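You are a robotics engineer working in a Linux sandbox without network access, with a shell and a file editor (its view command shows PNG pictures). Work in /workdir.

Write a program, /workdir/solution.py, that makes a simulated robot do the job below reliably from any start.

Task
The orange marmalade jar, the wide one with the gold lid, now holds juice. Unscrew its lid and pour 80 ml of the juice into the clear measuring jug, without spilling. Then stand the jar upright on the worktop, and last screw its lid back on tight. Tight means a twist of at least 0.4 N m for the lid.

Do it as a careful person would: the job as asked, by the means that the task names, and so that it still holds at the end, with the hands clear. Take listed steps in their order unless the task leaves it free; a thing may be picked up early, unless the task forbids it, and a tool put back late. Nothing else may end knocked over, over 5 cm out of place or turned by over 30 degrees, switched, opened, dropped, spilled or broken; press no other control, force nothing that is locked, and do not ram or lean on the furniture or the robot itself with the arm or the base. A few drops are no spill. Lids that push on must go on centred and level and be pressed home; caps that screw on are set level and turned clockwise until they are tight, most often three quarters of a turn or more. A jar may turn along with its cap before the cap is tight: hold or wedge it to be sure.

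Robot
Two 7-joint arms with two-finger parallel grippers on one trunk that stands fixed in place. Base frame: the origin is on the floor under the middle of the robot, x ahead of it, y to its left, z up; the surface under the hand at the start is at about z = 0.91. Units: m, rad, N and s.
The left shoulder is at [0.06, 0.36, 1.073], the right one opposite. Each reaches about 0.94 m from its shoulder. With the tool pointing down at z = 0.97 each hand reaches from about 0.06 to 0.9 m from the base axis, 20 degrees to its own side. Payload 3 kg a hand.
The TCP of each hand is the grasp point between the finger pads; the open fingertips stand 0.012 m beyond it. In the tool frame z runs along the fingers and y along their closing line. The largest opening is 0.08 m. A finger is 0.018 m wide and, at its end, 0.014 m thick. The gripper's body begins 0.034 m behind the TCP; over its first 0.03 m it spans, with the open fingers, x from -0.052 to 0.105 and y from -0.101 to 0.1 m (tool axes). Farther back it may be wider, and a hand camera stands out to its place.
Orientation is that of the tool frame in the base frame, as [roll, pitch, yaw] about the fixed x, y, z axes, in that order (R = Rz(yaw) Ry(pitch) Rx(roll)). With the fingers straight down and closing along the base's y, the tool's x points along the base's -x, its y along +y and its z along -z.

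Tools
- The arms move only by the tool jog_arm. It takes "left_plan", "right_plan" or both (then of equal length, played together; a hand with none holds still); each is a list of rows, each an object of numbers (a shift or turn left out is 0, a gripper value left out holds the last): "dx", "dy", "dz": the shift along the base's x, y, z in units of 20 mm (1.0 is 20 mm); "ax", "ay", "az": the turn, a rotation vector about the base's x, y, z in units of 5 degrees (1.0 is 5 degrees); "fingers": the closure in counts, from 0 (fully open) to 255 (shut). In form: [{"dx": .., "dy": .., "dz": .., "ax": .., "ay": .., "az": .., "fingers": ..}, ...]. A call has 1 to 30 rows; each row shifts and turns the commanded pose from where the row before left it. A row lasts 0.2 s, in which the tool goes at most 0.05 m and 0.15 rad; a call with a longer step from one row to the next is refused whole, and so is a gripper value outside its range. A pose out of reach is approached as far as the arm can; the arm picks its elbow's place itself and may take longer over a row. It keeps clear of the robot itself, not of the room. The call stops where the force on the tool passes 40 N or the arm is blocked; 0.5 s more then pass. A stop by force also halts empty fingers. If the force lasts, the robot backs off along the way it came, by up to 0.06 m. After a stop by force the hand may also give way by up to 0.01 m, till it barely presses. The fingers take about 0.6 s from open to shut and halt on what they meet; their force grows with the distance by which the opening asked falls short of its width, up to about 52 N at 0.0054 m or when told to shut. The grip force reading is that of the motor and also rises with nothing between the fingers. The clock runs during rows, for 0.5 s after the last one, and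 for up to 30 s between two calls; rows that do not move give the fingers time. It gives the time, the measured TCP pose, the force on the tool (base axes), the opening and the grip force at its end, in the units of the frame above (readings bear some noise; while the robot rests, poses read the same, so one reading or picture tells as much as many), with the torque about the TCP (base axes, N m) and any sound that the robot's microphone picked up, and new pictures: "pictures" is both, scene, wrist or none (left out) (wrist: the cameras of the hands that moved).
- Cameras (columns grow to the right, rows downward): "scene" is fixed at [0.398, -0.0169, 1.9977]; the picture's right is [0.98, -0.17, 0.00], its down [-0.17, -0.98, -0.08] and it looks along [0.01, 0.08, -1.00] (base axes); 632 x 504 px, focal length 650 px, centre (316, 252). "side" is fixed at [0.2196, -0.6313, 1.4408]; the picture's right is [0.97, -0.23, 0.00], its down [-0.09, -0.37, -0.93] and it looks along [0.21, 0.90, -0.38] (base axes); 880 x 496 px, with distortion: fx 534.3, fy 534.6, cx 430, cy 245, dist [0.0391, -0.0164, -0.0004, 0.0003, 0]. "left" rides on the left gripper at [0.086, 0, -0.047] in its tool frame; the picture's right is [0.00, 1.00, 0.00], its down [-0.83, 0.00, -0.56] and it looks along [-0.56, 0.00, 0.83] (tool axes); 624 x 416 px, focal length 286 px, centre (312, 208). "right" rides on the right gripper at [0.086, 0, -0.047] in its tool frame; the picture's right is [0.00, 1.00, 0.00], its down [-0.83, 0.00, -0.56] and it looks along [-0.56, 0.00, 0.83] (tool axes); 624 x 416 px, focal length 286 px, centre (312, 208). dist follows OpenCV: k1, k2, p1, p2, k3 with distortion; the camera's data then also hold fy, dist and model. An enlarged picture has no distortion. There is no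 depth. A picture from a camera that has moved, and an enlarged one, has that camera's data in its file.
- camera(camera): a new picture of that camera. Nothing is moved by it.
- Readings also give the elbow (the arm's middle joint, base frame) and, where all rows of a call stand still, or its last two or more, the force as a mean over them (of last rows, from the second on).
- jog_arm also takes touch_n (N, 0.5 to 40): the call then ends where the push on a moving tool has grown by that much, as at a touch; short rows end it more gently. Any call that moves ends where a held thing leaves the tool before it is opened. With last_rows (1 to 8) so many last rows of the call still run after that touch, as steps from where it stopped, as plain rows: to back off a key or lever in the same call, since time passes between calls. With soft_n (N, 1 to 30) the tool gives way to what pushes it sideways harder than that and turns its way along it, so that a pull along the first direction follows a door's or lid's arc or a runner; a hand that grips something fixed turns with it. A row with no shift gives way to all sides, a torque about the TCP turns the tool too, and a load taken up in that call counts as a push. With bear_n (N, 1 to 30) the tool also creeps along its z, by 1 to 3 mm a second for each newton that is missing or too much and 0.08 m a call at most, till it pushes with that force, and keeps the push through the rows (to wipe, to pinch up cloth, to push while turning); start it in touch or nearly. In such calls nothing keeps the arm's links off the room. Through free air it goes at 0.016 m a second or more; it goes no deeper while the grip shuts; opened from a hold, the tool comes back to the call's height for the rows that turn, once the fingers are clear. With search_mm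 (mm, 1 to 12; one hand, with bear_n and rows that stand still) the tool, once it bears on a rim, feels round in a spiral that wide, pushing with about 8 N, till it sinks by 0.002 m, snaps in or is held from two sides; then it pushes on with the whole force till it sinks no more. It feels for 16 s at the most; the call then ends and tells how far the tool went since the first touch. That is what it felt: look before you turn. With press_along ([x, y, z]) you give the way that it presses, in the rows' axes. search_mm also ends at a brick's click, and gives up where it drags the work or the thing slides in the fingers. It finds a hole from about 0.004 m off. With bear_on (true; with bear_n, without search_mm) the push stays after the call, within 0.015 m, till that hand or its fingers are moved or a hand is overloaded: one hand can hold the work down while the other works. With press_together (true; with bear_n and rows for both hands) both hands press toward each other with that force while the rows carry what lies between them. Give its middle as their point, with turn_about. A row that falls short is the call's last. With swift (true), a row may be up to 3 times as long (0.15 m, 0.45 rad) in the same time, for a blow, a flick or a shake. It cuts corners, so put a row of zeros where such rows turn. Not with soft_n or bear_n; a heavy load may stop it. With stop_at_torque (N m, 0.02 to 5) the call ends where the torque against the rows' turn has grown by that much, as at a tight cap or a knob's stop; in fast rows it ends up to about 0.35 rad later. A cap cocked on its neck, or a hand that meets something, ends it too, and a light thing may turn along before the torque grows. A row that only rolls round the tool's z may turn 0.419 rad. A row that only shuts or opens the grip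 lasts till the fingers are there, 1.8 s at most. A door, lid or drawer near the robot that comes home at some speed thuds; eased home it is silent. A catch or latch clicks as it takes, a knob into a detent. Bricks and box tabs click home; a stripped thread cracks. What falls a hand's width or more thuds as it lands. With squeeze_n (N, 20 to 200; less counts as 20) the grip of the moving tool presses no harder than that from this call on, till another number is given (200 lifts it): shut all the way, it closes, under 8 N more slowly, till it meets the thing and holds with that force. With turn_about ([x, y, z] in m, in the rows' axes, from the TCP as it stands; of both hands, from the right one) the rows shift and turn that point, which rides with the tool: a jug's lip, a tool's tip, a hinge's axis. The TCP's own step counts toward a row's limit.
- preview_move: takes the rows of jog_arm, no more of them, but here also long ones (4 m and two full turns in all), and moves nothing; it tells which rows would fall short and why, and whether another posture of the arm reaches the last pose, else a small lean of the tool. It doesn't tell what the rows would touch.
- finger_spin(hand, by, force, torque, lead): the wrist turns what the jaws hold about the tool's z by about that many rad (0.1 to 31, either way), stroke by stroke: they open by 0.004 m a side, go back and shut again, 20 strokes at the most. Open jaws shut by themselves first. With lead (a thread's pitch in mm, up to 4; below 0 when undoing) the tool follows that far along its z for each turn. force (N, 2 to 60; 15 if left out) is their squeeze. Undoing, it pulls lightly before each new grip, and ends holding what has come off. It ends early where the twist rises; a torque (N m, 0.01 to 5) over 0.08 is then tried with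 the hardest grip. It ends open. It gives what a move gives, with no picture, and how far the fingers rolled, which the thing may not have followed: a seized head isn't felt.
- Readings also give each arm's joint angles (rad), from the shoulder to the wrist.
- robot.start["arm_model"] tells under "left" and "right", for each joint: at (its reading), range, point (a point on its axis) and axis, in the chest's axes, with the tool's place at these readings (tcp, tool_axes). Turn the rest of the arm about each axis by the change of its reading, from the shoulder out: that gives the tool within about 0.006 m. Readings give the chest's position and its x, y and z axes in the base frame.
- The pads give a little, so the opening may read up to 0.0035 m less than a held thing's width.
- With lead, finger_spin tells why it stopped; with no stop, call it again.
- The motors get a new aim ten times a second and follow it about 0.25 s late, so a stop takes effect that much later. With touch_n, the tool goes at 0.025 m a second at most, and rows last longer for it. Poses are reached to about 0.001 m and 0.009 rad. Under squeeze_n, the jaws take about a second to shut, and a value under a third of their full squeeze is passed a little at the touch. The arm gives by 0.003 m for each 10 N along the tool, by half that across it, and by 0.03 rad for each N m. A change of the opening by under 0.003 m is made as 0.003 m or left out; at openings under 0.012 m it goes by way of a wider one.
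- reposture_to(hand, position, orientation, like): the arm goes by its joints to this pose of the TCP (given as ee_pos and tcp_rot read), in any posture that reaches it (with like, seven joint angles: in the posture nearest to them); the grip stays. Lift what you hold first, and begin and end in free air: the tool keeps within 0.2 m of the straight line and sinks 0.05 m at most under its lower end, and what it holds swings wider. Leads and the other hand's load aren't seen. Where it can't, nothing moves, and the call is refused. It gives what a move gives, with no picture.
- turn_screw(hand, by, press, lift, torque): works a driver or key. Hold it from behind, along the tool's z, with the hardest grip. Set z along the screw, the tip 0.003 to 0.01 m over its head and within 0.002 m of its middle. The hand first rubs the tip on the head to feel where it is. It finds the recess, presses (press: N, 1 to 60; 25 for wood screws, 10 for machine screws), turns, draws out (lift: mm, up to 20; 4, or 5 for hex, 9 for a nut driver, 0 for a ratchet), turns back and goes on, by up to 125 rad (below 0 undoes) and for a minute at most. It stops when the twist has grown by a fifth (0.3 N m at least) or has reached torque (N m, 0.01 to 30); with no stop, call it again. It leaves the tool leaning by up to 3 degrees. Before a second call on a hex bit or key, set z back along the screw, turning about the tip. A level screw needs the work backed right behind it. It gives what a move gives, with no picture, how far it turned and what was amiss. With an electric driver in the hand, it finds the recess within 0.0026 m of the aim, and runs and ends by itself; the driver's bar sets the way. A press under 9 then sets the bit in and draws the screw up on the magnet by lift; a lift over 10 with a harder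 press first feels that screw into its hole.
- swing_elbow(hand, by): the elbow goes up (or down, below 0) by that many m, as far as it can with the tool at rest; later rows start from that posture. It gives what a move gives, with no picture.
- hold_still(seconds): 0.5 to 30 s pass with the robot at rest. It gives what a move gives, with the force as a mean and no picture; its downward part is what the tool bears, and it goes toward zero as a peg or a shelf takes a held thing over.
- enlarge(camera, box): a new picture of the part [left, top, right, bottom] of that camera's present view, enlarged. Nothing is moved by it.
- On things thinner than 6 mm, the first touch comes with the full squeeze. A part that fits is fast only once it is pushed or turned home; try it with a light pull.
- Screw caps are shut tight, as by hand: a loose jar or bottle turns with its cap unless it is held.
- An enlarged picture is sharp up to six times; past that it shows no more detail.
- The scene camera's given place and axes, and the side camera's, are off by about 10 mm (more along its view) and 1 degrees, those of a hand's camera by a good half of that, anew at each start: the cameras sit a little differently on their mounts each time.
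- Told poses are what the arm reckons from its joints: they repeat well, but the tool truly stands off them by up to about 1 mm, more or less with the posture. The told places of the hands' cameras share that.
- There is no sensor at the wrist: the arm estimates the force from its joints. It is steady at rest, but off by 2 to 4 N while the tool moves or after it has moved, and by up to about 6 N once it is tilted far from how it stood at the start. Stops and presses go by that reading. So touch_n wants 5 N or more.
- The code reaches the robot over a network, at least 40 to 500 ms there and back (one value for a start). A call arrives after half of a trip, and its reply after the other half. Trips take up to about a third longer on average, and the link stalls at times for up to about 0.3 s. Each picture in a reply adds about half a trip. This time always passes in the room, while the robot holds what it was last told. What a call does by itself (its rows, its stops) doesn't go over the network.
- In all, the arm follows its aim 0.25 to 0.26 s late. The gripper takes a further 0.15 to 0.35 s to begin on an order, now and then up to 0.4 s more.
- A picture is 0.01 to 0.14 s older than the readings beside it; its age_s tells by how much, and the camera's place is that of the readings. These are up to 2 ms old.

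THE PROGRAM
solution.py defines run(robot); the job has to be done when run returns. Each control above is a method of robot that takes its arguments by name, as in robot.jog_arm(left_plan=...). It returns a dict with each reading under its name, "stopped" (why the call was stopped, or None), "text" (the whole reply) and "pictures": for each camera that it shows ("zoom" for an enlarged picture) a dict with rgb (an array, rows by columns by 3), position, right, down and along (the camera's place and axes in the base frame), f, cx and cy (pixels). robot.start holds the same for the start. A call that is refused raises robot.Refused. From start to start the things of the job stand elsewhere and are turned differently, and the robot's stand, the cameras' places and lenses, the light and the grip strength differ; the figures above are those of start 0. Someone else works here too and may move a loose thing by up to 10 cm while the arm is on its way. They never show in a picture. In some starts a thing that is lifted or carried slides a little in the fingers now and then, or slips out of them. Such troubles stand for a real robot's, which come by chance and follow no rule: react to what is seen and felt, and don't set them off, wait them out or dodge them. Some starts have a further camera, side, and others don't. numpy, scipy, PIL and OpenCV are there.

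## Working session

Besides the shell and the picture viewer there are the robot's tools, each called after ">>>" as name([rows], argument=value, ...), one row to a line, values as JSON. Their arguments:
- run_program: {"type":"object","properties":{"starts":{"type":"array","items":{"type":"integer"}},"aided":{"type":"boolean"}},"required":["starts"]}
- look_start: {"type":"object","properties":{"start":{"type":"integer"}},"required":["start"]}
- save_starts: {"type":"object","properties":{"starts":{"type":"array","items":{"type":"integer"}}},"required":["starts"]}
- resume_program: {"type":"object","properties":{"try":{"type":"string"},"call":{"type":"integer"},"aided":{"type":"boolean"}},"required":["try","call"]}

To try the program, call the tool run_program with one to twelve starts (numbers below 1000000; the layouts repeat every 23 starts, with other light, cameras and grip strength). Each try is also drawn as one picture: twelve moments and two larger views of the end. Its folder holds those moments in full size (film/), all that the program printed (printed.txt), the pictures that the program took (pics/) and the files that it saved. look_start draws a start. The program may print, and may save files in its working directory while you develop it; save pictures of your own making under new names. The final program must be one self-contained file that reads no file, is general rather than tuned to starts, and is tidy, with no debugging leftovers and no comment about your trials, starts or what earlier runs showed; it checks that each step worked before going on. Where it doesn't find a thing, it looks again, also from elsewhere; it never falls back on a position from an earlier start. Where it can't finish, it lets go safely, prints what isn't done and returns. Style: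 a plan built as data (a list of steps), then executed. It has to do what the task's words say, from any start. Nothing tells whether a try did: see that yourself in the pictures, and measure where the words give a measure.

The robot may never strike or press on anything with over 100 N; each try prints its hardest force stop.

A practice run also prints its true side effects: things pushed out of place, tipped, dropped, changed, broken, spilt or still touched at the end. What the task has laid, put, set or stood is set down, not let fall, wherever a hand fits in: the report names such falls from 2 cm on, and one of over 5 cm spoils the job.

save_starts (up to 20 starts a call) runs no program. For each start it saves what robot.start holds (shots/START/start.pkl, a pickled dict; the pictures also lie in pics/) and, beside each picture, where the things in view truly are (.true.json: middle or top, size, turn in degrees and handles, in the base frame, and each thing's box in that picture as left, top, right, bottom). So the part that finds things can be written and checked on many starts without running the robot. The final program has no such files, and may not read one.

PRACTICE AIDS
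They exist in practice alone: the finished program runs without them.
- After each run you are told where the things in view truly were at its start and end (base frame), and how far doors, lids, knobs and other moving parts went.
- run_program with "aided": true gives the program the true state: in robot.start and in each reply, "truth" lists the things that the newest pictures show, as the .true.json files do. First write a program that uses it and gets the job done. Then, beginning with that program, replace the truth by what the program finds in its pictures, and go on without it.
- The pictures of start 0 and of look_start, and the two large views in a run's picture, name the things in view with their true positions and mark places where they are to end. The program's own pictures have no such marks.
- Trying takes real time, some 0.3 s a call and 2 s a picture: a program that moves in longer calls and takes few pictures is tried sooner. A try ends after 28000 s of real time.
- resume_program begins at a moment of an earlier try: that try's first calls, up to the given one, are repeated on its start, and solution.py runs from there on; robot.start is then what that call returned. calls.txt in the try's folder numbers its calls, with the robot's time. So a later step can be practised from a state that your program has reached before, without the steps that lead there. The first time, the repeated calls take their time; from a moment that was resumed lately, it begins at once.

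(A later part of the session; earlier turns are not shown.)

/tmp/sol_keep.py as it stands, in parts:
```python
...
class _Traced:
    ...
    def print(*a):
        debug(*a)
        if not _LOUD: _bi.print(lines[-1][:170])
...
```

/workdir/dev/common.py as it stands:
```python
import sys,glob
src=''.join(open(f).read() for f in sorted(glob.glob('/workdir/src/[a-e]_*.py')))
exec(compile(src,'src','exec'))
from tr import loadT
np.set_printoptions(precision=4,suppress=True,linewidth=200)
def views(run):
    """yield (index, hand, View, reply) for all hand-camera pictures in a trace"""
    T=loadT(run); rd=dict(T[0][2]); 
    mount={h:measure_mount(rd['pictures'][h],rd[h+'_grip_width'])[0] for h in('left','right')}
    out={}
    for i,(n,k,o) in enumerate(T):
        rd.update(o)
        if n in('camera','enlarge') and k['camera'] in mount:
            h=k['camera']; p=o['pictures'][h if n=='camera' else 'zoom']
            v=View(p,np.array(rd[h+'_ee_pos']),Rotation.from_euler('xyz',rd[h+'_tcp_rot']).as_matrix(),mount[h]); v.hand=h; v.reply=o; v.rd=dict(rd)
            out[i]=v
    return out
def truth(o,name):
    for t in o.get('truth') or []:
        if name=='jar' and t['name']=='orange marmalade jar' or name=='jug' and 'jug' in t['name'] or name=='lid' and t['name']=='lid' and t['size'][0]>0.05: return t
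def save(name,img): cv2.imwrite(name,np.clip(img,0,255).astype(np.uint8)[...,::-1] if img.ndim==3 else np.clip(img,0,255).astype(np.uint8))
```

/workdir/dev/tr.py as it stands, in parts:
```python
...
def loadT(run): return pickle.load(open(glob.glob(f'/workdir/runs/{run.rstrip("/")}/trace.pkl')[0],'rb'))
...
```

>>> run_program(starts=[72,73,74,75,76,77,78,79,80,81,82,83])

```text
start 72: the program ran to its end; ended at 372 s after 188 calls; force stops 0; side effects: none; picture: runs/042_start72/film.png
truly, at the start (base frame, m): orange marmalade jar middle [0.469, -0.037, 0.961], turned 37.0 degrees; measuring jug middle [0.354, 0.324, 0.982], turned -29.0 degrees; main worktop top [0.69, 0.186, 0.91], turned 90.0 degrees; lid middle [0.469, -0.037, 1.009], turned 36.0 degrees; lid middle [0.565, -0.189, 1.004], turned 110.0 degrees; blender plug middle [0.58, 0.247, 0.978], turned 0.0 degrees; spice jar middle [0.565, -0.189, 0.96], turned 110.0 degrees; blender rotor middle [0.643, -0.046, 0.942], turned to 0.0 degrees (shut 0.0, open 360.0)
truly, at the end (base frame, m): orange marmalade jar middle [0.469, -0.038, 0.961], turned 38.0 degrees; measuring jug middle [0.354, 0.324, 0.982], turned -29.0 degrees; main worktop top [0.69, 0.186, 0.91], turned 90.0 degrees; lid middle [0.469, -0.038, 1.01], turned 126.0 degrees; blender plug middle [0.58, 0.247, 0.978], turned 0.0 degrees; lid middle [0.565, -0.189, 1.004], turned 110.0 degrees
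truly, parts that move: blender rotor turns from 0 (shut) to 360 (open) degrees: 0 at the start, 0 to 0 on the way, 0 at the end; front right burner knob turns from 0 (shut) to 245 (open) degrees: 230 at the start, 230 to 230 on the way, 230 at the end; dial turns from 0 (shut) to 355 (open) degrees: 0 at the start, 0 to 0 on the way, 0 at the end
[188] Done: 81 ml poured, and the jar is shut.

start 73: the program ran to its end; ended at 430 s after 202 calls; force stops 0; side effects: none; picture: runs/042_start73/film.png
truly, at the start (base frame, m): orange marmalade jar middle [0.564, -0.121, 0.961], turned 23.0 degrees; measuring jug middle [0.43, 0.148, 0.982], turned -40.0 degrees; main worktop top [0.69, 0.236, 0.91], turned 90.0 degrees; blender plug middle [0.58, 0.297, 0.978], turned 0.0 degrees; lid middle [0.564, -0.121, 1.009], turned 23.0 degrees; lid middle [0.677, -0.23, 1.004], turned 110.0 degrees
truly, at the end (base frame, m): orange marmalade jar middle [0.509, -0.121, 0.961], turned 23.0 degrees; measuring jug middle [0.43, 0.148, 0.982], turned -40.0 degrees; main worktop top [0.69, 0.236, 0.91], turned 90.0 degrees; lid middle [0.509, -0.121, 1.009], turned 111.0 degrees; blender plug middle [0.58, 0.297, 0.978], turned 0.0 degrees; blender rotor middle [0.643, 0.004, 0.942], turned to 0.0 degrees (shut 0.0, open 360.0)
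truly, parts that move: blender rotor turns from 0 (shut) to 360 (open) degrees: 0 at the start, 0 to 0 on the way, 0 at the end; front right burner knob turns from 0 (shut) to 245 (open) degrees: 230 at the start, 230 to 230 on the way, 230 at the end; blender button slides from 0 (shut) to 3 (open) mm: -0 at the start, -0 to -0 on the way, -0 at the end; back right burner knob turns from 0 (shut) to 245 (open) degrees: 0 at the start, 0 to 0 on the way, 0 at the end
[202] Done: 82 ml poured, and the jar is shut.

start 74: the program ran to its end; ended at 228 s after 131 calls; force stops 0; side effects: jam jar tipped; spilled 97 ml or g; something was spilt; picture: runs/042_start74/film.png
truly, at the start (base frame, m): orange marmalade jar middle [0.477, -0.148, 0.961], turned -93.0 degrees; measuring jug middle [0.437, 0.065, 0.982], turned -39.0 degrees; main worktop top [0.69, 0.186, 0.91], turned 90.0 degrees; blender plug middle [0.58, 0.247, 0.978], turned 0.0 degrees; lid middle [0.477, -0.148, 1.009], turned -93.0 degrees; lid middle [0.565, -0.203, 1.004], turned 110.0 degrees
truly, at the end (base frame, m): orange marmalade jar middle [0.41, -0.224, 0.946], turned -170.0 degrees; measuring jug middle [0.437, 0.065, 0.982], turned -39.0 degrees; main worktop top [0.69, 0.186, 0.91], turned 90.0 degrees; lid middle [0.565, -0.203, 1.004], turned 110.0 degrees; lid middle [0.466, -0.325, 0.917], turned 136.0 degrees; spice jar middle [0.565, -0.203, 0.96], turned 110.0 degrees; blender rotor middle [0.643, -0.046, 0.942], turned to 0.0 degrees (shut 0.0, open 360.0); salt shaker middle [0.65, -0.273, 0.954], turned 90.0 degrees; front right burner knob middle [0.567, -0.515, 0.926], turned to 230.0 degrees (shut 0.0, open 245.0); back right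 burner knob middle [0.567, -0.615, 0.926], turned to 0.0 degrees (shut 0.0, open 245.0)
truly, parts that move: blender rotor turns from 0 (shut) to 360 (open) degrees: 0 at the start, 0 to 0 on the way, 0 at the end; front right burner knob turns from 0 (shut) to 245 (open) degrees: 230 at the start, 230 to 230 on the way, 230 at the end; back right burner knob turns from 0 (shut) to 245 (open) degrees: 0 at the start, 0 to 0 on the way, 0 at the end
[87] Could not pour 80 ml into the jug: the left hand did not get to [ 0.387 -0.152  1.136] (stopped in row 11 (left hand): the held thing left the tool; the commanded po
[95] Could not pour 80 ml into the jug: the jar does not stand where it was.
[103] Could not pour 80 ml into the jug: the jar does not stand where it was.
[111] Could not pour 80 ml into the jug: the jar does not stand where it was.
[119] Could not pour 80 ml into the jug: the jar does not stand where it was.
[127] Could not pour 80 ml into the jug: the jar does not stand where it was.
[127] Giving up: the jar does not stand where it was. Not done: pour 80 ml into the jug; stand the jar upright; screw the lid on tight; take the hands away

start 75: the program ran to its end; ended at 439 s after 202 calls; force stops 0; side effects: none; picture: runs/042_start75/film.png
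truly, at the start (base frame, m): orange marmalade jar middle [0.419, 0.163, 0.961], turned 139.0 degrees; measuring jug middle [0.343, 0.385, 0.982], turned -78.0 degrees; main worktop top [0.69, 0.236, 0.91], turned 90.0 degrees; lid middle [0.419, 0.163, 1.009], turned 139.0 degrees; blender plug middle [0.58, 0.297, 0.978], turned 0.0 degrees
truly, at the end (base frame, m): orange marmalade jar middle [0.417, 0.056, 0.961], turned 141.0 degrees; measuring jug middle [0.343, 0.385, 0.982], turned -78.0 degrees; main worktop top [0.69, 0.236, 0.91], turned 90.0 degrees; lid middle [0.417, 0.056, 1.01], turned -117.0 degrees; blender plug middle [0.58, 0.297, 0.978], turned 0.0 degrees
truly, parts that move: blender rotor turns from 0 (shut) to 360 (open) degrees: 0 at the start, 0 to 0 on the way, 0 at the end; dial turns from 0 (shut) to 355 (open) degrees: 0 at the start, 0 to 0 on the way, 0 at the end; front right burner knob turns from 0 (shut) to 245 (open) degrees: 230 at the start, 230 to 230 on the way, 230 at the end; back right burner knob turns from 0 (shut) to 245 (open) degrees: 0 at the start, 0 to 0 on the way, 0 at the end
[202] Done: 85 ml poured, and the jar is shut.

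start 76: the program ran to its end; ended at 395 s after 202 calls; force stops 0; side effects: none; picture: runs/042_start76/film.png
truly, at the start (base frame, m): orange marmalade jar middle [0.658, -0.111, 0.961], turned 74.0 degrees; measuring jug middle [0.41, 0.117, 0.982], turned -140.0 degrees; main worktop top [0.79, 0.086, 0.91], turned 90.0 degrees; lid middle [0.665, -0.215, 1.004], turned 110.0 degrees; lid middle [0.658, -0.111, 1.009], turned 74.0 degrees; spice jar middle [0.665, -0.215, 0.96], turned 110.0 degrees; salt shaker middle [0.75, -0.285, 0.954], turned 90.0 degrees; blender rotor middle [0.743, -0.146, 0.942], turned to 0.0 degrees (shut 0.0, open 360.0)
truly, at the end (base frame, m): orange marmalade jar middle [0.51, -0.126, 0.961], turned 72.0 degrees; measuring jug middle [0.41, 0.117, 0.982], turned -140.0 degrees; main worktop top [0.79, 0.086, 0.91], turned 90.0 degrees; lid middle [0.51, -0.126, 1.009], turned 159.0 degrees
truly, parts that move: blender rotor turns from 0 (shut) to 360 (open) degrees: 0 at the start, 0 to 0 on the way, 0 at the end; blender button slides from 0 (shut) to 3 (open) mm: -0 at the start, -0 to -0 on the way, -0 at the end
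[202] Done: 85 ml poured, and the jar is shut.

start 77: the program ran to its end; ended at 390 s after 198 calls; force stops 0; side effects: none; picture: runs/042_start77/film.png
truly, at the start (base frame, m): orange marmalade jar middle [0.55, -0.035, 0.961], turned 154.0 degrees; measuring jug middle [0.315, 0.3, 0.982], turned -39.0 degrees; main worktop top [0.69, 0.136, 0.91], turned 90.0 degrees; lid middle [0.55, -0.035, 1.009], turned 154.0 degrees; blender plug middle [0.58, 0.197, 0.978], turned 0.0 degrees; lid middle [0.565, -0.284, 1.004], turned 110.0 degrees; blender rotor middle [0.643, -0.096, 0.942], turned to 0.0 degrees (shut 0.0, open 360.0); spice jar middle [0.565, -0.284, 0.96], turned 110.0 degrees
truly, at the end (base frame, m): orange marmalade jar middle [0.45, -0.087, 0.961], turned 153.0 degrees; measuring jug middle [0.315, 0.3, 0.982], turned -39.0 degrees; main worktop top [0.69, 0.136, 0.91], turned 90.0 degrees; lid middle [0.45, -0.087, 1.01], turned -115.0 degrees; blender plug middle [0.58, 0.197, 0.978], turned 0.0 degrees
truly, parts that move: blender rotor turns from 0 (shut) to 360 (open) degrees: 0 at the start, 0 to 0 on the way, 0 at the end; blender button slides from 0 (shut) to 3 (open) mm: -0 at the start, -0 to -0 on the way, -0 at the end; front right burner knob turns from 0 (shut) to 245 (open) degrees: 230 at the start, 230 to 230 on the way, 230 at the end; back right burner knob turns from 0 (shut) to 245 (open) degrees: 0 at the start, 0 to 0 on the way, 0 at the end; dial turns from 0 (shut) to 355 (open) degrees: 0 at the start, 0 to 0 on the way, 0 at the end
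[198] Done: 80 ml poured, and the jar is shut.

start 78: the program ran to its end; ended at 518 s after 215 calls; force stops 0; side effects: none; picture: runs/042_start78/film.png
truly, at the start (base frame, m): orange marmalade jar middle [0.349, -0.02, 0.961], turned 155.0 degrees; measuring jug middle [0.388, 0.538, 0.982], turned 64.0 degrees; main worktop top [0.69, 0.186, 0.91], turned 90.0 degrees; lid middle [0.565, -0.119, 1.004], turned 110.0 degrees; lid middle [0.349, -0.02, 1.009], turned 155.0 degrees; blender plug middle [0.58, 0.247, 0.978], turned 0.0 degrees; spice jar middle [0.565, -0.119, 0.96], turned 110.0 degrees; blender rotor middle [0.643, -0.046, 0.942], turned to 0.0 degrees (shut 0.0, open 360.0); salt shaker middle [0.65, -0.189, 0.954], turned 90.0 degrees
truly, at the end (base frame, m): orange marmalade jar middle [0.348, -0.025, 0.961], turned 162.0 degrees; measuring jug middle [0.388, 0.538, 0.982], turned 64.0 degrees; main worktop top [0.69, 0.186, 0.91], turned 90.0 degrees; blender plug middle [0.58, 0.247, 0.978], turned 0.0 degrees; dial middle [0.57, 0.63, 0.958], turned to 0.0 degrees (shut 0.0, open 355.0); kitchen timer middle [0.57, 0.63, 0.927], turned 30.0 degrees
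truly, parts that move: blender rotor turns from 0 (shut) to 360 (open) degrees: 0 at the start, 0 to 0 on the way, 0 at the end; front right burner knob turns from 0 (shut) to 245 (open) degrees: 230 at the start, 230 to 230 on the way, 230 at the end; dial turns from 0 (shut) to 355 (open) degrees: 0 at the start, 0 to 0 on the way, 0 at the end
[215] Done: 78 ml poured, and the jar is shut.

start 79: the program ran to its end; ended at 407 s after 212 calls; force stops 0; side effects: none; picture: runs/042_start79/film.png
truly, at the start (base frame, m): orange marmalade jar middle [0.419, -0.161, 0.961], turned -67.0 degrees; measuring jug middle [0.402, 0.183, 0.982], turned 54.0 degrees; main worktop top [0.69, 0.186, 0.91], turned 90.0 degrees; lid middle [0.419, -0.161, 1.009], turned -67.0 degrees; lid middle [0.674, -0.28, 1.004], turned 110.0 degrees; blender plug middle [0.58, 0.247, 0.978], turned 0.0 degrees; spice jar middle [0.674, -0.28, 0.96], turned 110.0 degrees
truly, at the end (base frame, m): orange marmalade jar middle [0.36, -0.205, 0.961], turned -70.0 degrees; measuring jug middle [0.402, 0.183, 0.982], turned 54.0 degrees; main worktop top [0.69, 0.186, 0.91], turned 90.0 degrees; lid middle [0.36, -0.205, 1.009], turned 24.0 degrees; blender plug middle [0.58, 0.247, 0.978], turned 0.0 degrees
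truly, parts that move: blender rotor turns from 0 (shut) to 360 (open) degrees: 0 at the start, 0 to 0 on the way, 0 at the end; front right burner knob turns from 0 (shut) to 245 (open) degrees: 230 at the start, 230 to 230 on the way, 230 at the end; back right burner knob turns from 0 (shut) to 245 (open) degrees: 0 at the start, 0 to 0 on the way, 0 at the end
[212] Done: 82 ml poured, and the jar is shut.

start 80: the program ran to its end; ended at 414 s after 189 calls; force stops 0; side effects: none; picture: runs/042_start80/film.png
truly, at the start (base frame, m): orange marmalade jar middle [0.275, -0.057, 0.961], turned -105.0 degrees; measuring jug middle [0.323, 0.103, 0.982], turned -21.0 degrees; main worktop top [0.69, 0.186, 0.91], turned 90.0 degrees; blender plug middle [0.58, 0.247, 0.978], turned 0.0 degrees; lid middle [0.565, -0.223, 1.004], turned 110.0 degrees; lid middle [0.275, -0.057, 1.009], turned -105.0 degrees; spice jar middle [0.565, -0.223, 0.96], turned 110.0 degrees
truly, at the end (base frame, m): orange marmalade jar middle [0.331, -0.12, 0.961], turned -108.0 degrees; measuring jug middle [0.323, 0.103, 0.982], turned -21.0 degrees; main worktop top [0.69, 0.186, 0.91], turned 90.0 degrees; lid middle [0.331, -0.12, 1.01], turned -103.0 degrees; blender rotor middle [0.643, -0.046, 0.942], turned to 0.0 degrees (shut 0.0, open 360.0); blender plug middle [0.58, 0.247, 0.978], turned 0.0 degrees; lid middle [0.565, -0.223, 1.004], turned 110.0 degrees; spice jar middle [0.565, -0.223, 0.96], turned 110.0 degrees; salt shaker middle [0.65, -0.293, 0.954], turned 90.0 degrees
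truly, parts that move: blender rotor turns from 0 (shut) to 360 (open) degrees: 0 at the start, 0 to 0 on the way, 0 at the end; front right burner knob turns from 0 (shut) to 245 (open) degrees: 230 at the start, 230 to 230 on the way, 230 at the end; back right burner knob turns from 0 (shut) to 245 (open) degrees: 0 at the start, 0 to 0 on the way, 0 at the end
[189] Done: 80 ml poured, and the jar is shut.

start 81: the program ran to its end; ended at 368 s after 196 calls; force stops 0; side effects: none; picture: runs/042_start81/film.png
truly, at the start (base frame, m): orange marmalade jar middle [0.427, -0.165, 0.961], turned 28.0 degrees; measuring jug middle [0.365, 0.248, 0.982], turned 28.0 degrees; main worktop top [0.74, 0.136, 0.91], turned 90.0 degrees; lid middle [0.427, -0.165, 1.009], turned 28.0 degrees; lid middle [0.615, -0.384, 1.004], turned 110.0 degrees; blender plug middle [0.63, 0.197, 0.978], turned 0.0 degrees; spice jar middle [0.615, -0.384, 0.96], turned 110.0 degrees
truly, at the end (base frame, m): orange marmalade jar middle [0.39, -0.116, 0.961], turned 27.0 degrees; measuring jug middle [0.365, 0.248, 0.982], turned 28.0 degrees; main worktop top [0.74, 0.136, 0.91], turned 90.0 degrees; lid middle [0.39, -0.116, 1.01], turned 118.0 degrees; blender plug middle [0.63, 0.197, 0.978], turned 0.0 degrees
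truly, parts that move: blender rotor turns from 0 (shut) to 360 (open) degrees: 0 at the start, 0 to 0 on the way, 0 at the end; front right burner knob turns from 0 (shut) to 245 (open) degrees: 230 at the start, 230 to 230 on the way, 230 at the end
[196] Done: 78 ml poured, and the jar is shut.

start 82: the program ran to its end; ended at 411 s after 200 calls; force stops 0; side effects: none; picture: runs/042_start82/film.png
truly, at the start (base frame, m): orange marmalade jar middle [0.274, -0.198, 0.961], turned 119.0 degrees; measuring jug middle [0.36, 0.351, 0.982], turned 85.0 degrees; main worktop top [0.69, 0.186, 0.91], turned 90.0 degrees; lid middle [0.274, -0.198, 1.009], turned 119.0 degrees; lid middle [0.663, -0.28, 1.004], turned 110.0 degrees; blender plug middle [0.58, 0.247, 0.978], turned 0.0 degrees; spice jar middle [0.663, -0.28, 0.96], turned 110.0 degrees
truly, at the end (base frame, m): orange marmalade jar middle [0.299, -0.12, 0.961], turned 119.0 degrees; measuring jug middle [0.36, 0.351, 0.982], turned 85.0 degrees; main worktop top [0.69, 0.186, 0.91], turned 90.0 degrees; lid middle [0.299, -0.12, 1.01], turned -148.0 degrees; blender plug middle [0.58, 0.247, 0.978], turned 0.0 degrees
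truly, parts that move: blender rotor turns from 0 (shut) to 360 (open) degrees: 0 at the start, 0 to 0 on the way, 0 at the end; front right burner knob turns from 0 (shut) to 245 (open) degrees: 230 at the start, 230 to 230 on the way, 230 at the end; back right burner knob turns from 0 (shut) to 245 (open) degrees: 0 at the start, 0 to 0 on the way, 0 at the end; dial turns from 0 (shut) to 355 (open) degrees: 0 at the start, 0 to 0 on the way, 0 at the end
[200] Done: 79 ml poured, and the jar is shut.

start 83: the program ran to its end; ended at 400 s after 201 calls; force stops 1, the hardest at 40 N; side effects: none; picture: runs/042_start83/film.png
truly, at the start (base frame, m): orange marmalade jar middle [0.39, -0.144, 0.961], turned -5.0 degrees; measuring jug middle [0.513, 0.113, 0.982], turned 25.0 degrees; main worktop top [0.79, -0.014, 0.91], turned 90.0 degrees; blender plug middle [0.68, 0.047, 0.978], turned 0.0 degrees; lid middle [0.39, -0.144, 1.009], turned -5.0 degrees; lid middle [0.665, -0.312, 1.004], turned 110.0 degrees
truly, at the end (base frame, m): orange marmalade jar middle [0.422, -0.15, 0.961], turned -3.0 degrees; measuring jug middle [0.513, 0.113, 0.982], turned 25.0 degrees; main worktop top [0.79, -0.014, 0.91], turned 90.0 degrees; lid middle [0.422, -0.15, 1.009], turned 71.0 degrees; blender plug middle [0.68, 0.047, 0.978], turned 0.0 degrees
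truly, parts that move: blender rotor turns from 0 (shut) to 360 (open) degrees: 0 at the start, 0 to 0 on the way, 0 at the end; dial turns from 0 (shut) to 355 (open) degrees: 0 at the start, 0 to 0 on the way, 0 at the end
[201] Done: 83 ml poured, and the jar is shut.
```

```bash
cd /workdir/dev; python3 t31.py 042 | awk '{printf "%s g%s t%.1f; ",$1,$3,$5*1.337}'; echo; ls ../runs/042_start74; cat ../runs/042_start74/printed.txt | head -30; echo; head -c 7000 ../runs/042_start74/log.txt
```

```text
042_start72 g81.5 t80.5; 042_start73 g81.9 t82.0; 042_start75 g85.0 t84.2; 042_start76 g85.4 t84.1; 042_start77 g79.5 t77.7; 042_start78 g77.8 t78.5; 042_start79 g81.7 t78.6; 042_start80 g80.2 t78.1; 042_start81 g77.6 t77.7; 042_start82 g78.7 t78.7; 042_start83 g82.6 t83.3; 
calls.txt
film
film.png
log.txt
pics
printed.txt
solution.py
trace.pkl
[87] Could not pour 80 ml into the jug: the left hand did not get to [ 0.387 -0.152  1.136] (stopped in row 11 (left hand): the held thing left the tool; the commanded po
[95] Could not pour 80 ml into the jug: the jar does not stand where it was.
[103] Could not pour 80 ml into the jug: the jar does not stand where it was.
[111] Could not pour 80 ml into the jug: the jar does not stand where it was.
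[119] Could not pour 80 ml into the jug: the jar does not stand where it was.
[127] Could not pour 80 ml into the jug: the jar does not stand where it was.
[127] Giving up: the jar does not stand where it was. Not done: pour 80 ml into the jug; stand the jar upright; screw the lid on tight; take the hands away

[0] == measure the cameras' mounts 0
[2] == find the jar and the jug 0
[10] survey [ 0.4786 -0.148 ] [0.428 0.076] 0.7236 0.2864
[10] == make room round the jar 10.3
[10] station [ 0.39 -0.15] -0.09476
[25] == hold the jar 35.9
[36] == unscrew the lid 65.3
[45] pull 0.0028 [ 2.4 -0.2 -9.6] 0.0594
[51] pull 0.003 [ 2.3 -0.7 -9.9] 0.0598
[57] pull 0.0013 [ 3.   2.1 -6.2] 0.0578
[63] pull 0.002 [ 3.5  1.6 -6.6] 0.0585
[69] pull 0.0057 [-2.   0.3  1.5] 0.0565
[71] lid place [ 0.4556 -0.3212] 90 1.285
[80] == pour 80 ml into the jug 158
[83] open jar [ 0.0095 -0.      0.0456 -0.0028] [ 0.0071 -0.0005  0.0458  0.0218] 0.8966
[86] seat [ 5.4804 -0.6364 45.9569 23.0496]
[87] Could not pour 80 ml into the jug: the left hand did not get to [ 0.387 -0.152  1.136] (stopped in row 11 (left hand): the held thing left the tool; the commanded pose is now the measured one).
[87] == pour 80 ml into the jug 168
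[91] open jar [ 0.0648  0.0002 -0.075   0.0002] [ 0.0424 -0.0456 -0.0726 -0.0022] 0.3017
[93] open jar [ 0.0646 -0.0002 -0.1249  0.0002] [ 0.0444 -0.0466 -0.1241 -0.0063] 0.25
[95] open jar [ 0.0947  0.0001 -0.0938 -0.0002] [ 0.0667 -0.0469 -0.1006  0.0277] 0.2931
[95] Could not pour 80 ml into the jug: the jar does not stand where it was.
[95] == pour 80 ml into the jug 177.8
[99] open jar [ 0.0643  0.     -0.075  -0.0001] [ 0.0433 -0.0456 -0.0766 -0.0185] 0.2845
[101] open jar [ 0.0645  0.0009 -0.125  -0.0002] [ 0.047  -0.0209 -0.1244  0.0057] 0.1983
[103] open jar [ 0.0943 -0.0005 -0.0943 -0.0001] [ 0.0668 -0.0461 -0.1025  0.0358] 0.2759
[103] Could not pour 80 ml into the jug: the jar does not stand where it was.
[103] == pour 80 ml into the jug 189.2
[107] open jar [ 0.0644  0.0002 -0.0739 -0.0001] [ 0.0415 -0.0453 -0.0704  0.0047] 0.3103
[109] open jar [ 0.0644  0.     -0.1252 -0.0002] [ 0.0456 -0.0426 -0.1281  0.0043] 0.2328
[111] open jar [ 0.0944  0.0003 -0.0947  0.0001] [ 0.0669 -0.0452 -0.103   0.0332] 0.2672
[111] Could not pour 80 ml into the jug: the jar does not stand where it was.
[111] == pour 80 ml into the jug 200.4
[115] open jar [ 0.064  -0.0005 -0.0739  0.0001] [ 0.0423 -0.0463 -0.0736 -0.0089] 0.319
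[117] open jar [ 0.0647  0.0005 -0.125   0.0002] [ 0.0443 -0.0462 -0.1247 -0.0069] 0.25
[119] open jar [ 0.0945 -0.0003 -0.095   0.0001] [ 0.0673 -0.0469 -0.1037  0.0223] 0.3276
[119] Could not pour 80 ml into the jug: the jar does not stand where it was.
[119] == pour 80 ml into the jug 211.4
[123] open jar [ 0.0642 -0.0003 -0.0747 -0.0001] [ 0.0418 -0.0457 -0.0726  0.0012] 0.3276
[125] open jar [ 0.065   0.0011 -0.1249 -0.0002] [ 0.0476 -0.0209 -0.1243  0.0035] 0.1897
[127] open jar [ 0.0937 -0.0004 -0.0939  0.0001] [ 0.0662 -0.0473 -0.102   0.0241] 0.3103
[127] Could not pour 80 ml into the jug: the jar does not stand where it was.
[127] Giving up: the jar does not stand where it was. Not done: pour 80 ml into the jug; stand the jar upright; screw the lid on tight; take the hands away
```

View /workdir/runs/042_start74/film.png

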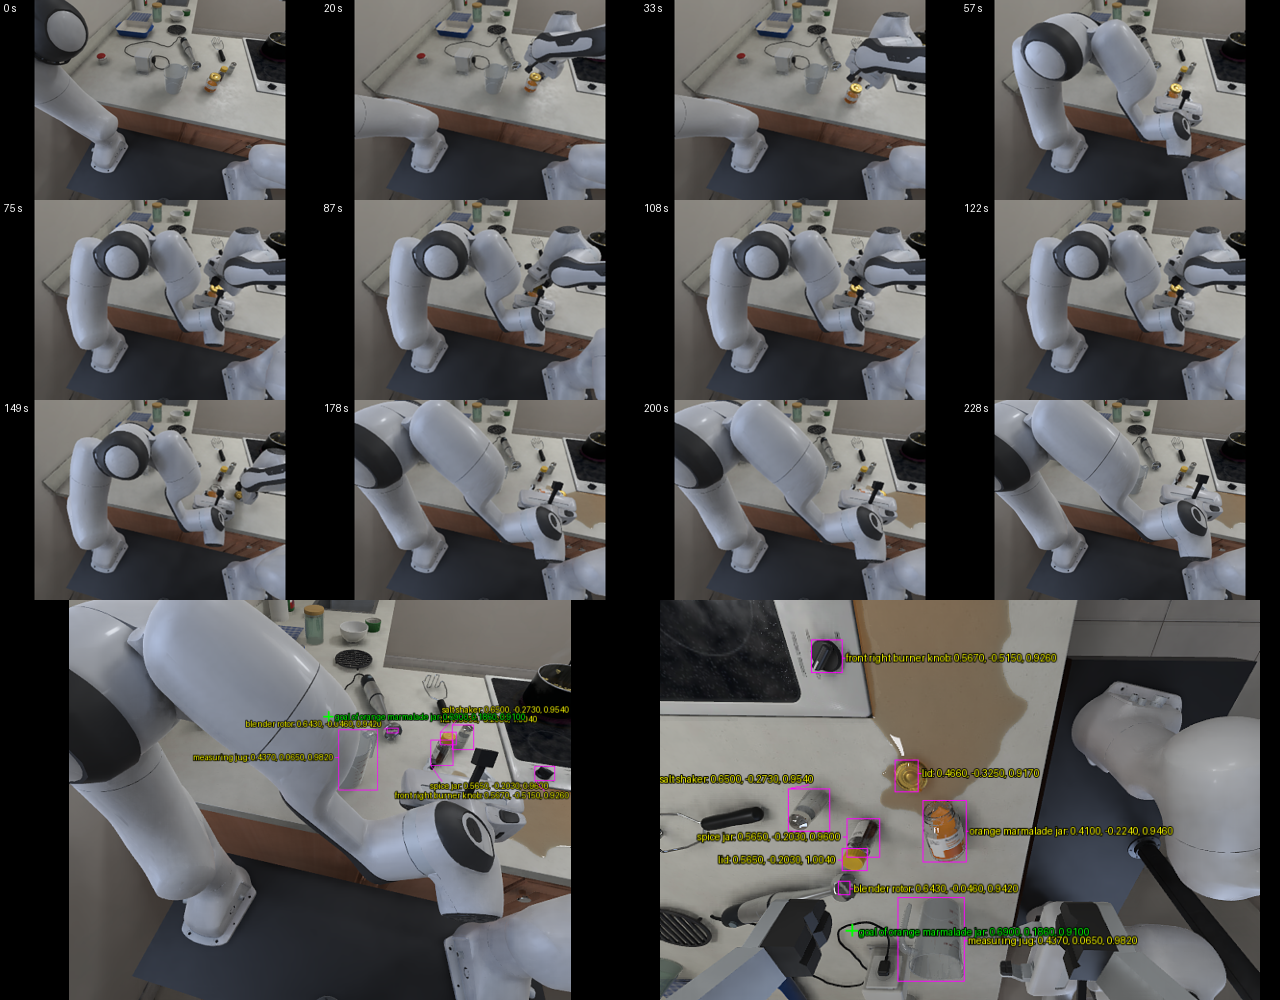

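```bash
cd /workdir/dev; cat tr.py; cat trace.py; grep -n -i "force\b\|stopped" ../runs/042_start83/calls.txt | head -20; grep -n "POURED\|aimed\|seat" ../runs/042_start75/log.txt ../runs/042_start76/log.txt ../runs/042_start83/log.txt | cut -c1-160
```

```text
import pickle,sys,glob
import numpy as np
np.set_printoptions(precision=4,suppress=True,linewidth=200)
def loadT(run): return pickle.load(open(glob.glob(f'/workdir/runs/{run.rstrip("/")}/trace.pkl')[0],'rb'))
def things(o):
    out=[]
    for t in o.get('truth') or []:
        n='jar' if t['name']=='orange marmalade jar' else 'jug' if 'jug' in t['name'] else 'lid' if t['name']=='lid' and t['size'][0]>0.05 else None
        if n: out.append('%s %s y%d t%d'%(n,t['centre'],t['yaw'],t['tilt']))
    return '; '.join(out)
if __name__=='__main__':
    T=loadT(sys.argv[1]); a,b=int(sys.argv[2]),int(sys.argv[3])
    for i,(n,k,o) in list(enumerate(T))[a:b+1]:
        if n in('camera','enlarge'): print(i,n,k['camera'],things(o)); continue
        h='left' if 'left_plan' in k or k.get('hand')=='left' or n=='hold_still' else 'right'
        print(i,n[:4],h[0],len(k.get(h+'_plan',[])),o['t'],o[h+'_ee_pos'],'F',o[h+'_ft_force'],'Tz',o[h+'_ft_torque'][2],'w',o[h+'_grip_width'],o[h+'_grasp_force'],(o['stopped'] or '')[:70],[l for l in o['text'].split('\n') if 'sound' in l or 'heard' in l] or '')

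import pickle as _pk, traceback as _tb, builtins as _bi
np.set_printoptions(precision=4, suppress=True, linewidth=170)
class _Traced:
    def __init__(s, r): s._r=r; s.start=r.start; s.Refused=r.Refused; s.log=[('start',{},r.start)]; s.seen={}
    def __getattr__(s, n):
        def f(**k):
            o=getattr(s._r,n)(**k); s.log.append((n,k,o))
            return o
        return f
_run=run
def run(robot):
    global print, debug
    t=_Traced(robot); lines=[]
    def debug(*a):
        lines.append('[%d] '%(len(t.log)-1)+' '.join(('%.4g'%x if isinstance(x,(float,np.floating)) else str(x)) for x in a))
        if _LOUD: _bi.print(lines[-1])
    def print(*a):
        debug(*a)
        if not _LOUD: _bi.print(lines[-1][:170])
    try: _run(t)
    except Exception: lines.append(_tb.format_exc()); _bi.print(lines[-1].strip().split("\n")[-1][:200])
    open('log.txt','w').write('\n'.join(lines)+'\n')
    _pk.dump(t.log,open('trace.pkl','wb'))
../runs/042_start75/log.txt:16:[85] seat [ 5.5407  0.4444 45.4728  0.2312]
../runs/042_start75/log.txt:18:[91] seat [ 5.6081  0.3264 45.3054 -1.4264]
../runs/042_start75/log.txt:21:[96] seat [ 5.477   0.7038 45.8112  9.0804]
../runs/042_start75/log.txt:23:[96] POURED 0 full 145.4 extra 3
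../runs/042_start75/log.txt:26:[101] aimed 78.64 78.55
../runs/042_start75/log.txt:27:[105] seat [ 5.6323  0.4126 45.3497 -4.6339]
../runs/042_start75/log.txt:29:[105] POURED 49.8 full 145.4 extra 3
../runs/042_start75/log.txt:32:[110] aimed 83.79 83.83
../runs/042_start75/log.txt:33:[114] seat [ 5.6431  0.3834 45.3422 -4.2561]
../runs/042_start75/log.txt:35:[114] POURED 84.95 full 145.4 extra 3.278
../runs/042_start75/log.txt:41:[130] seat [ 9.7266  0.7727 45.5432  3.0615]
../runs/042_start76/log.txt:16:[85] seat [ 5.3125 -0.0204 44.9374 17.0728]
../runs/042_start76/log.txt:18:[90] seat [ 6.3699 -0.0186 44.9497 18.4389]
../runs/042_start76/log.txt:21:[95] seat [ 6.4503 -0.035  44.9117 17.3327]
../runs/042_start76/log.txt:23:[95] POURED 0 full 160.7 extra 3
../runs/042_start76/log.txt:26:[100] aimed 76.1 76.1
../runs/042_start76/log.txt:27:[104] seat [ 6.545   0.0157 44.8843 16.2267]
../runs/042_start76/log.txt:29:[104] POURED 49.42 full 160.7 extra 3
../runs/042_start76/log.txt:32:[109] aimed 81.14 81.59
../runs/042_start76/log.txt:33:[113] seat [ 6.4765 -0.0573 44.9221 16.1242]
../runs/042_start76/log.txt:35:[113] POURED 85.4 full 160.7 extra 3.41
../runs/042_start76/log.txt:41:[128] seat [ 9.0942  0.0558 43.8466 13.7341]
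../runs/042_start83/log.txt:16:[85] seat [ 4.9279 -0.087  45.6284 25.1617]
../runs/042_start83/log.txt:18:[90] seat [ 4.9522 -0.0837 45.6087 24.5261]
../runs/042_start83/log.txt:21:[95] seat [ 4.9583 -0.0475 45.627  23.8797]
../runs/042_start83/log.txt:23:[95] POURED 0 full 127.3 extra 3
../runs/042_start83/log.txt:26:[100] aimed 81.79 81.8
../runs/042_start83/log.txt:27:[104] seat [ 5.0233 -0.0443 45.5765 21.079 ]
../runs/042_start83/log.txt:29:[104] POURED 47.59 full 127.3 extra 3
../runs/042_start83/log.txt:32:[109] aimed 87.83 88.23
../runs/042_start83/log.txt:33:[113] seat [ 5.0415 -0.0547 45.5514 19.9395]
../runs/042_start83/log.txt:35:[113] POURED 82.62 full 127.3 extra 3.797
../runs/042_start83/log.txt:41:[128] seat [ 9.7303 -0.1112 45.805  24.4987]
```

```bash
cd /workdir/dev; python3 tr.py 042_start74 83 90; python3 - <<'E'
from tr import *
T=loadT('042_start83')
for i,(n,k,o) in enumerate(T):
    if o.get('stopped') and 'touch' not in o['stopped']: print(i,n,o['stopped'][:200])
E
sed -n 38,200p ../runs/042_start83/log.txt | cut -c1-150
```

```text
83 camera left 
84 jog_ l 2 162.8 [0.3873, -0.1518, 0.9666] F [0.8, 0.0, 0.9] Tz 0.36 w 0.0802 0.0  
85 jog_ l 1 164.5 [0.3874, -0.1516, 0.9666] F [-0.1, 0.9, 1.4] Tz 0.29 w 0.0711 51.7  
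86 camera left 
87 jog_ l 14 168.0 [0.3872, -0.1515, 1.1157] F [-0.8, 1.2, -0.2] Tz 0.15 w 0.0327 0.6 stopped in row 11 (left hand): the held thing left the tool; the comma ['heard: thud']
88 jog_ l 1 169.4 [0.3875, -0.1511, 1.116] F [0.3, 1.6, -0.6] Tz 0.04 w 0.0798 0.0  
89 jog_ l 3 170.6 [0.3876, -0.1512, 1.136] F [-1.2, 1.4, 1.7] Tz -0.02 w 0.0798 0.0  
90 jog_ l 4 172.0 [0.3282, -0.1517, 1.087] F [-0.3, 1.3, 2.4] Tz 0.33 w 0.0798 0.1  
21 jog_arm stopped in row 13 (right hand): the force on the tool changed by as much as was asked; the commanded pose now lies on the row's line, as far along as the tool got
74 jog_arm stopped in row 16 (right hand): the force on the tool changed by as much as was asked; the commanded pose now lies on the row's line, as far along as the tool got
75 jog_arm stopped in row 4 (right hand): the force on the tool changed by as much as was asked; the commanded pose now lies on the row's line, as far along as the tool got
122 jog_arm stopped in row 15 (left hand): the force on the tool changed by as much as was asked; the commanded pose now lies on the row's line, as far along as the tool got
141 jog_arm stopped in row 11 (left hand): the force on the tool passed its limit at 40 N (the readings are from after the stop); the commanded pose is now the measured one
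[117] lid place [ 0.4548 -0.2894] 150 1.316
[122] stood [ 0.4196 -0.1496  0.9664] [ 0.4 -0.3 -0.4]
[125] open jar [ 0.0044  0.0002  0.0456 -0.0013] [ 0.005  -0.0002  0.0456  0.0237] 0.8966
[128] seat [ 9.7303 -0.1112 45.805  24.4987]
[128] == screw the lid on tight 259.1
[128] lid place [ 0.4548 -0.2894] 150 1.316
[139] lid off by [ 3.1944 -1.1751 -2.8594] 0.6667
[149] turned [ 0.4226 -0.1493  1.0221] 89.9 0.075 0.23 -0.19 False
[150] turned [ 0.4227 -0.1497  1.022 ] 75.11 0.01 0.1 -0.19 False
[151] turned [ 0.4227 -0.1496  1.0219] 59.99 0.035 0.14 -0.2 False
[152] turned [ 0.4225 -0.1496  1.0218] 45.26 -0.01 0.09 -0.16 False
[153] turned [ 0.4224 -0.1499  1.0216] 30.08 0.005 0.12 -0.16 False
[154] turned [ 0.4225 -0.1499  1.0215] 15.3 0.02 0.17 -0.14 False
[158] turned [ 0.4231 -0.1483  1.02  ] 90.18 0.025 -0.04 -0.22 False
[159] turned [ 0.4231 -0.1484  1.0198] 75.06 0.155 0.24 -0.2 False
[160] turned [ 0.4233 -0.149   1.0197] 60.27 0.175 0.23 -0.25 False
[161] turned [ 0.4232 -0.1491  1.0196] 45.38 0.085 0.09 -0.21 False
[162] turned [ 0.423  -0.1495  1.0194] 30.08 0.125 0.16 -0.22 False
[163] turned [ 0.4227 -0.1494  1.0196] 15.07 0.075 0.08 -0.2 False
[167] turned [ 0.4234 -0.1478  1.0185] 90.07 -0.025 0.08 -0.07 False
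[168] turned [ 0.4238 -0.1484  1.0184] 75 0.095 0.24 -0.15 False
[169] turned [ 0.4238 -0.1489  1.0182] 59.87 -0.01 0.09 -0.09 False
[170] turned [ 0.4236 -0.1487  1.0182] 44.86 -0.005 0.09 -0.1 False
[171] turned [ 0.4231 -0.1491  1.0179] 30.19 0.06 0.2 -0.12 False
[172] turned [ 0.4226 -0.1493  1.0177] 15.01 0.445 0.59 -0.5 False
[176] turned [ 0.4233 -0.1465  1.018 ] 88.75 0.455 0.68 -0.52 True
[177] turned [ 0.4232 -0.1466  1.018 ] 86.69 0.45 0.63 -0.56 True
[178] turned [ 0.4232 -0.1466  1.0179] 83.88 0.62 0.8 -0.73 True
[179] turned [ 0.4232 -0.1467  1.0179] 81.07 0.72 0.93 -0.8 True
[180] turned [ 0.4233 -0.1469  1.0179] 78.21 0.625 0.78 -0.76 True
[181] turned [ 0.4232 -0.1468  1.0179] 75.46 0.65 0.75 -0.84 True
[182] turned [ 0.4232 -0.1473  1.0179] 72.36 1.225 1.35 -1.39 True
[184] shut off by [-0.0877  0.2665 -0.39  ] 0.7639
[184] == take the hands away 358.2
[197] audit 1.806 [0.3343 0.106  0.989 ] 0.26
[201] Done: 83 ml poured, and the jar is shut.
```

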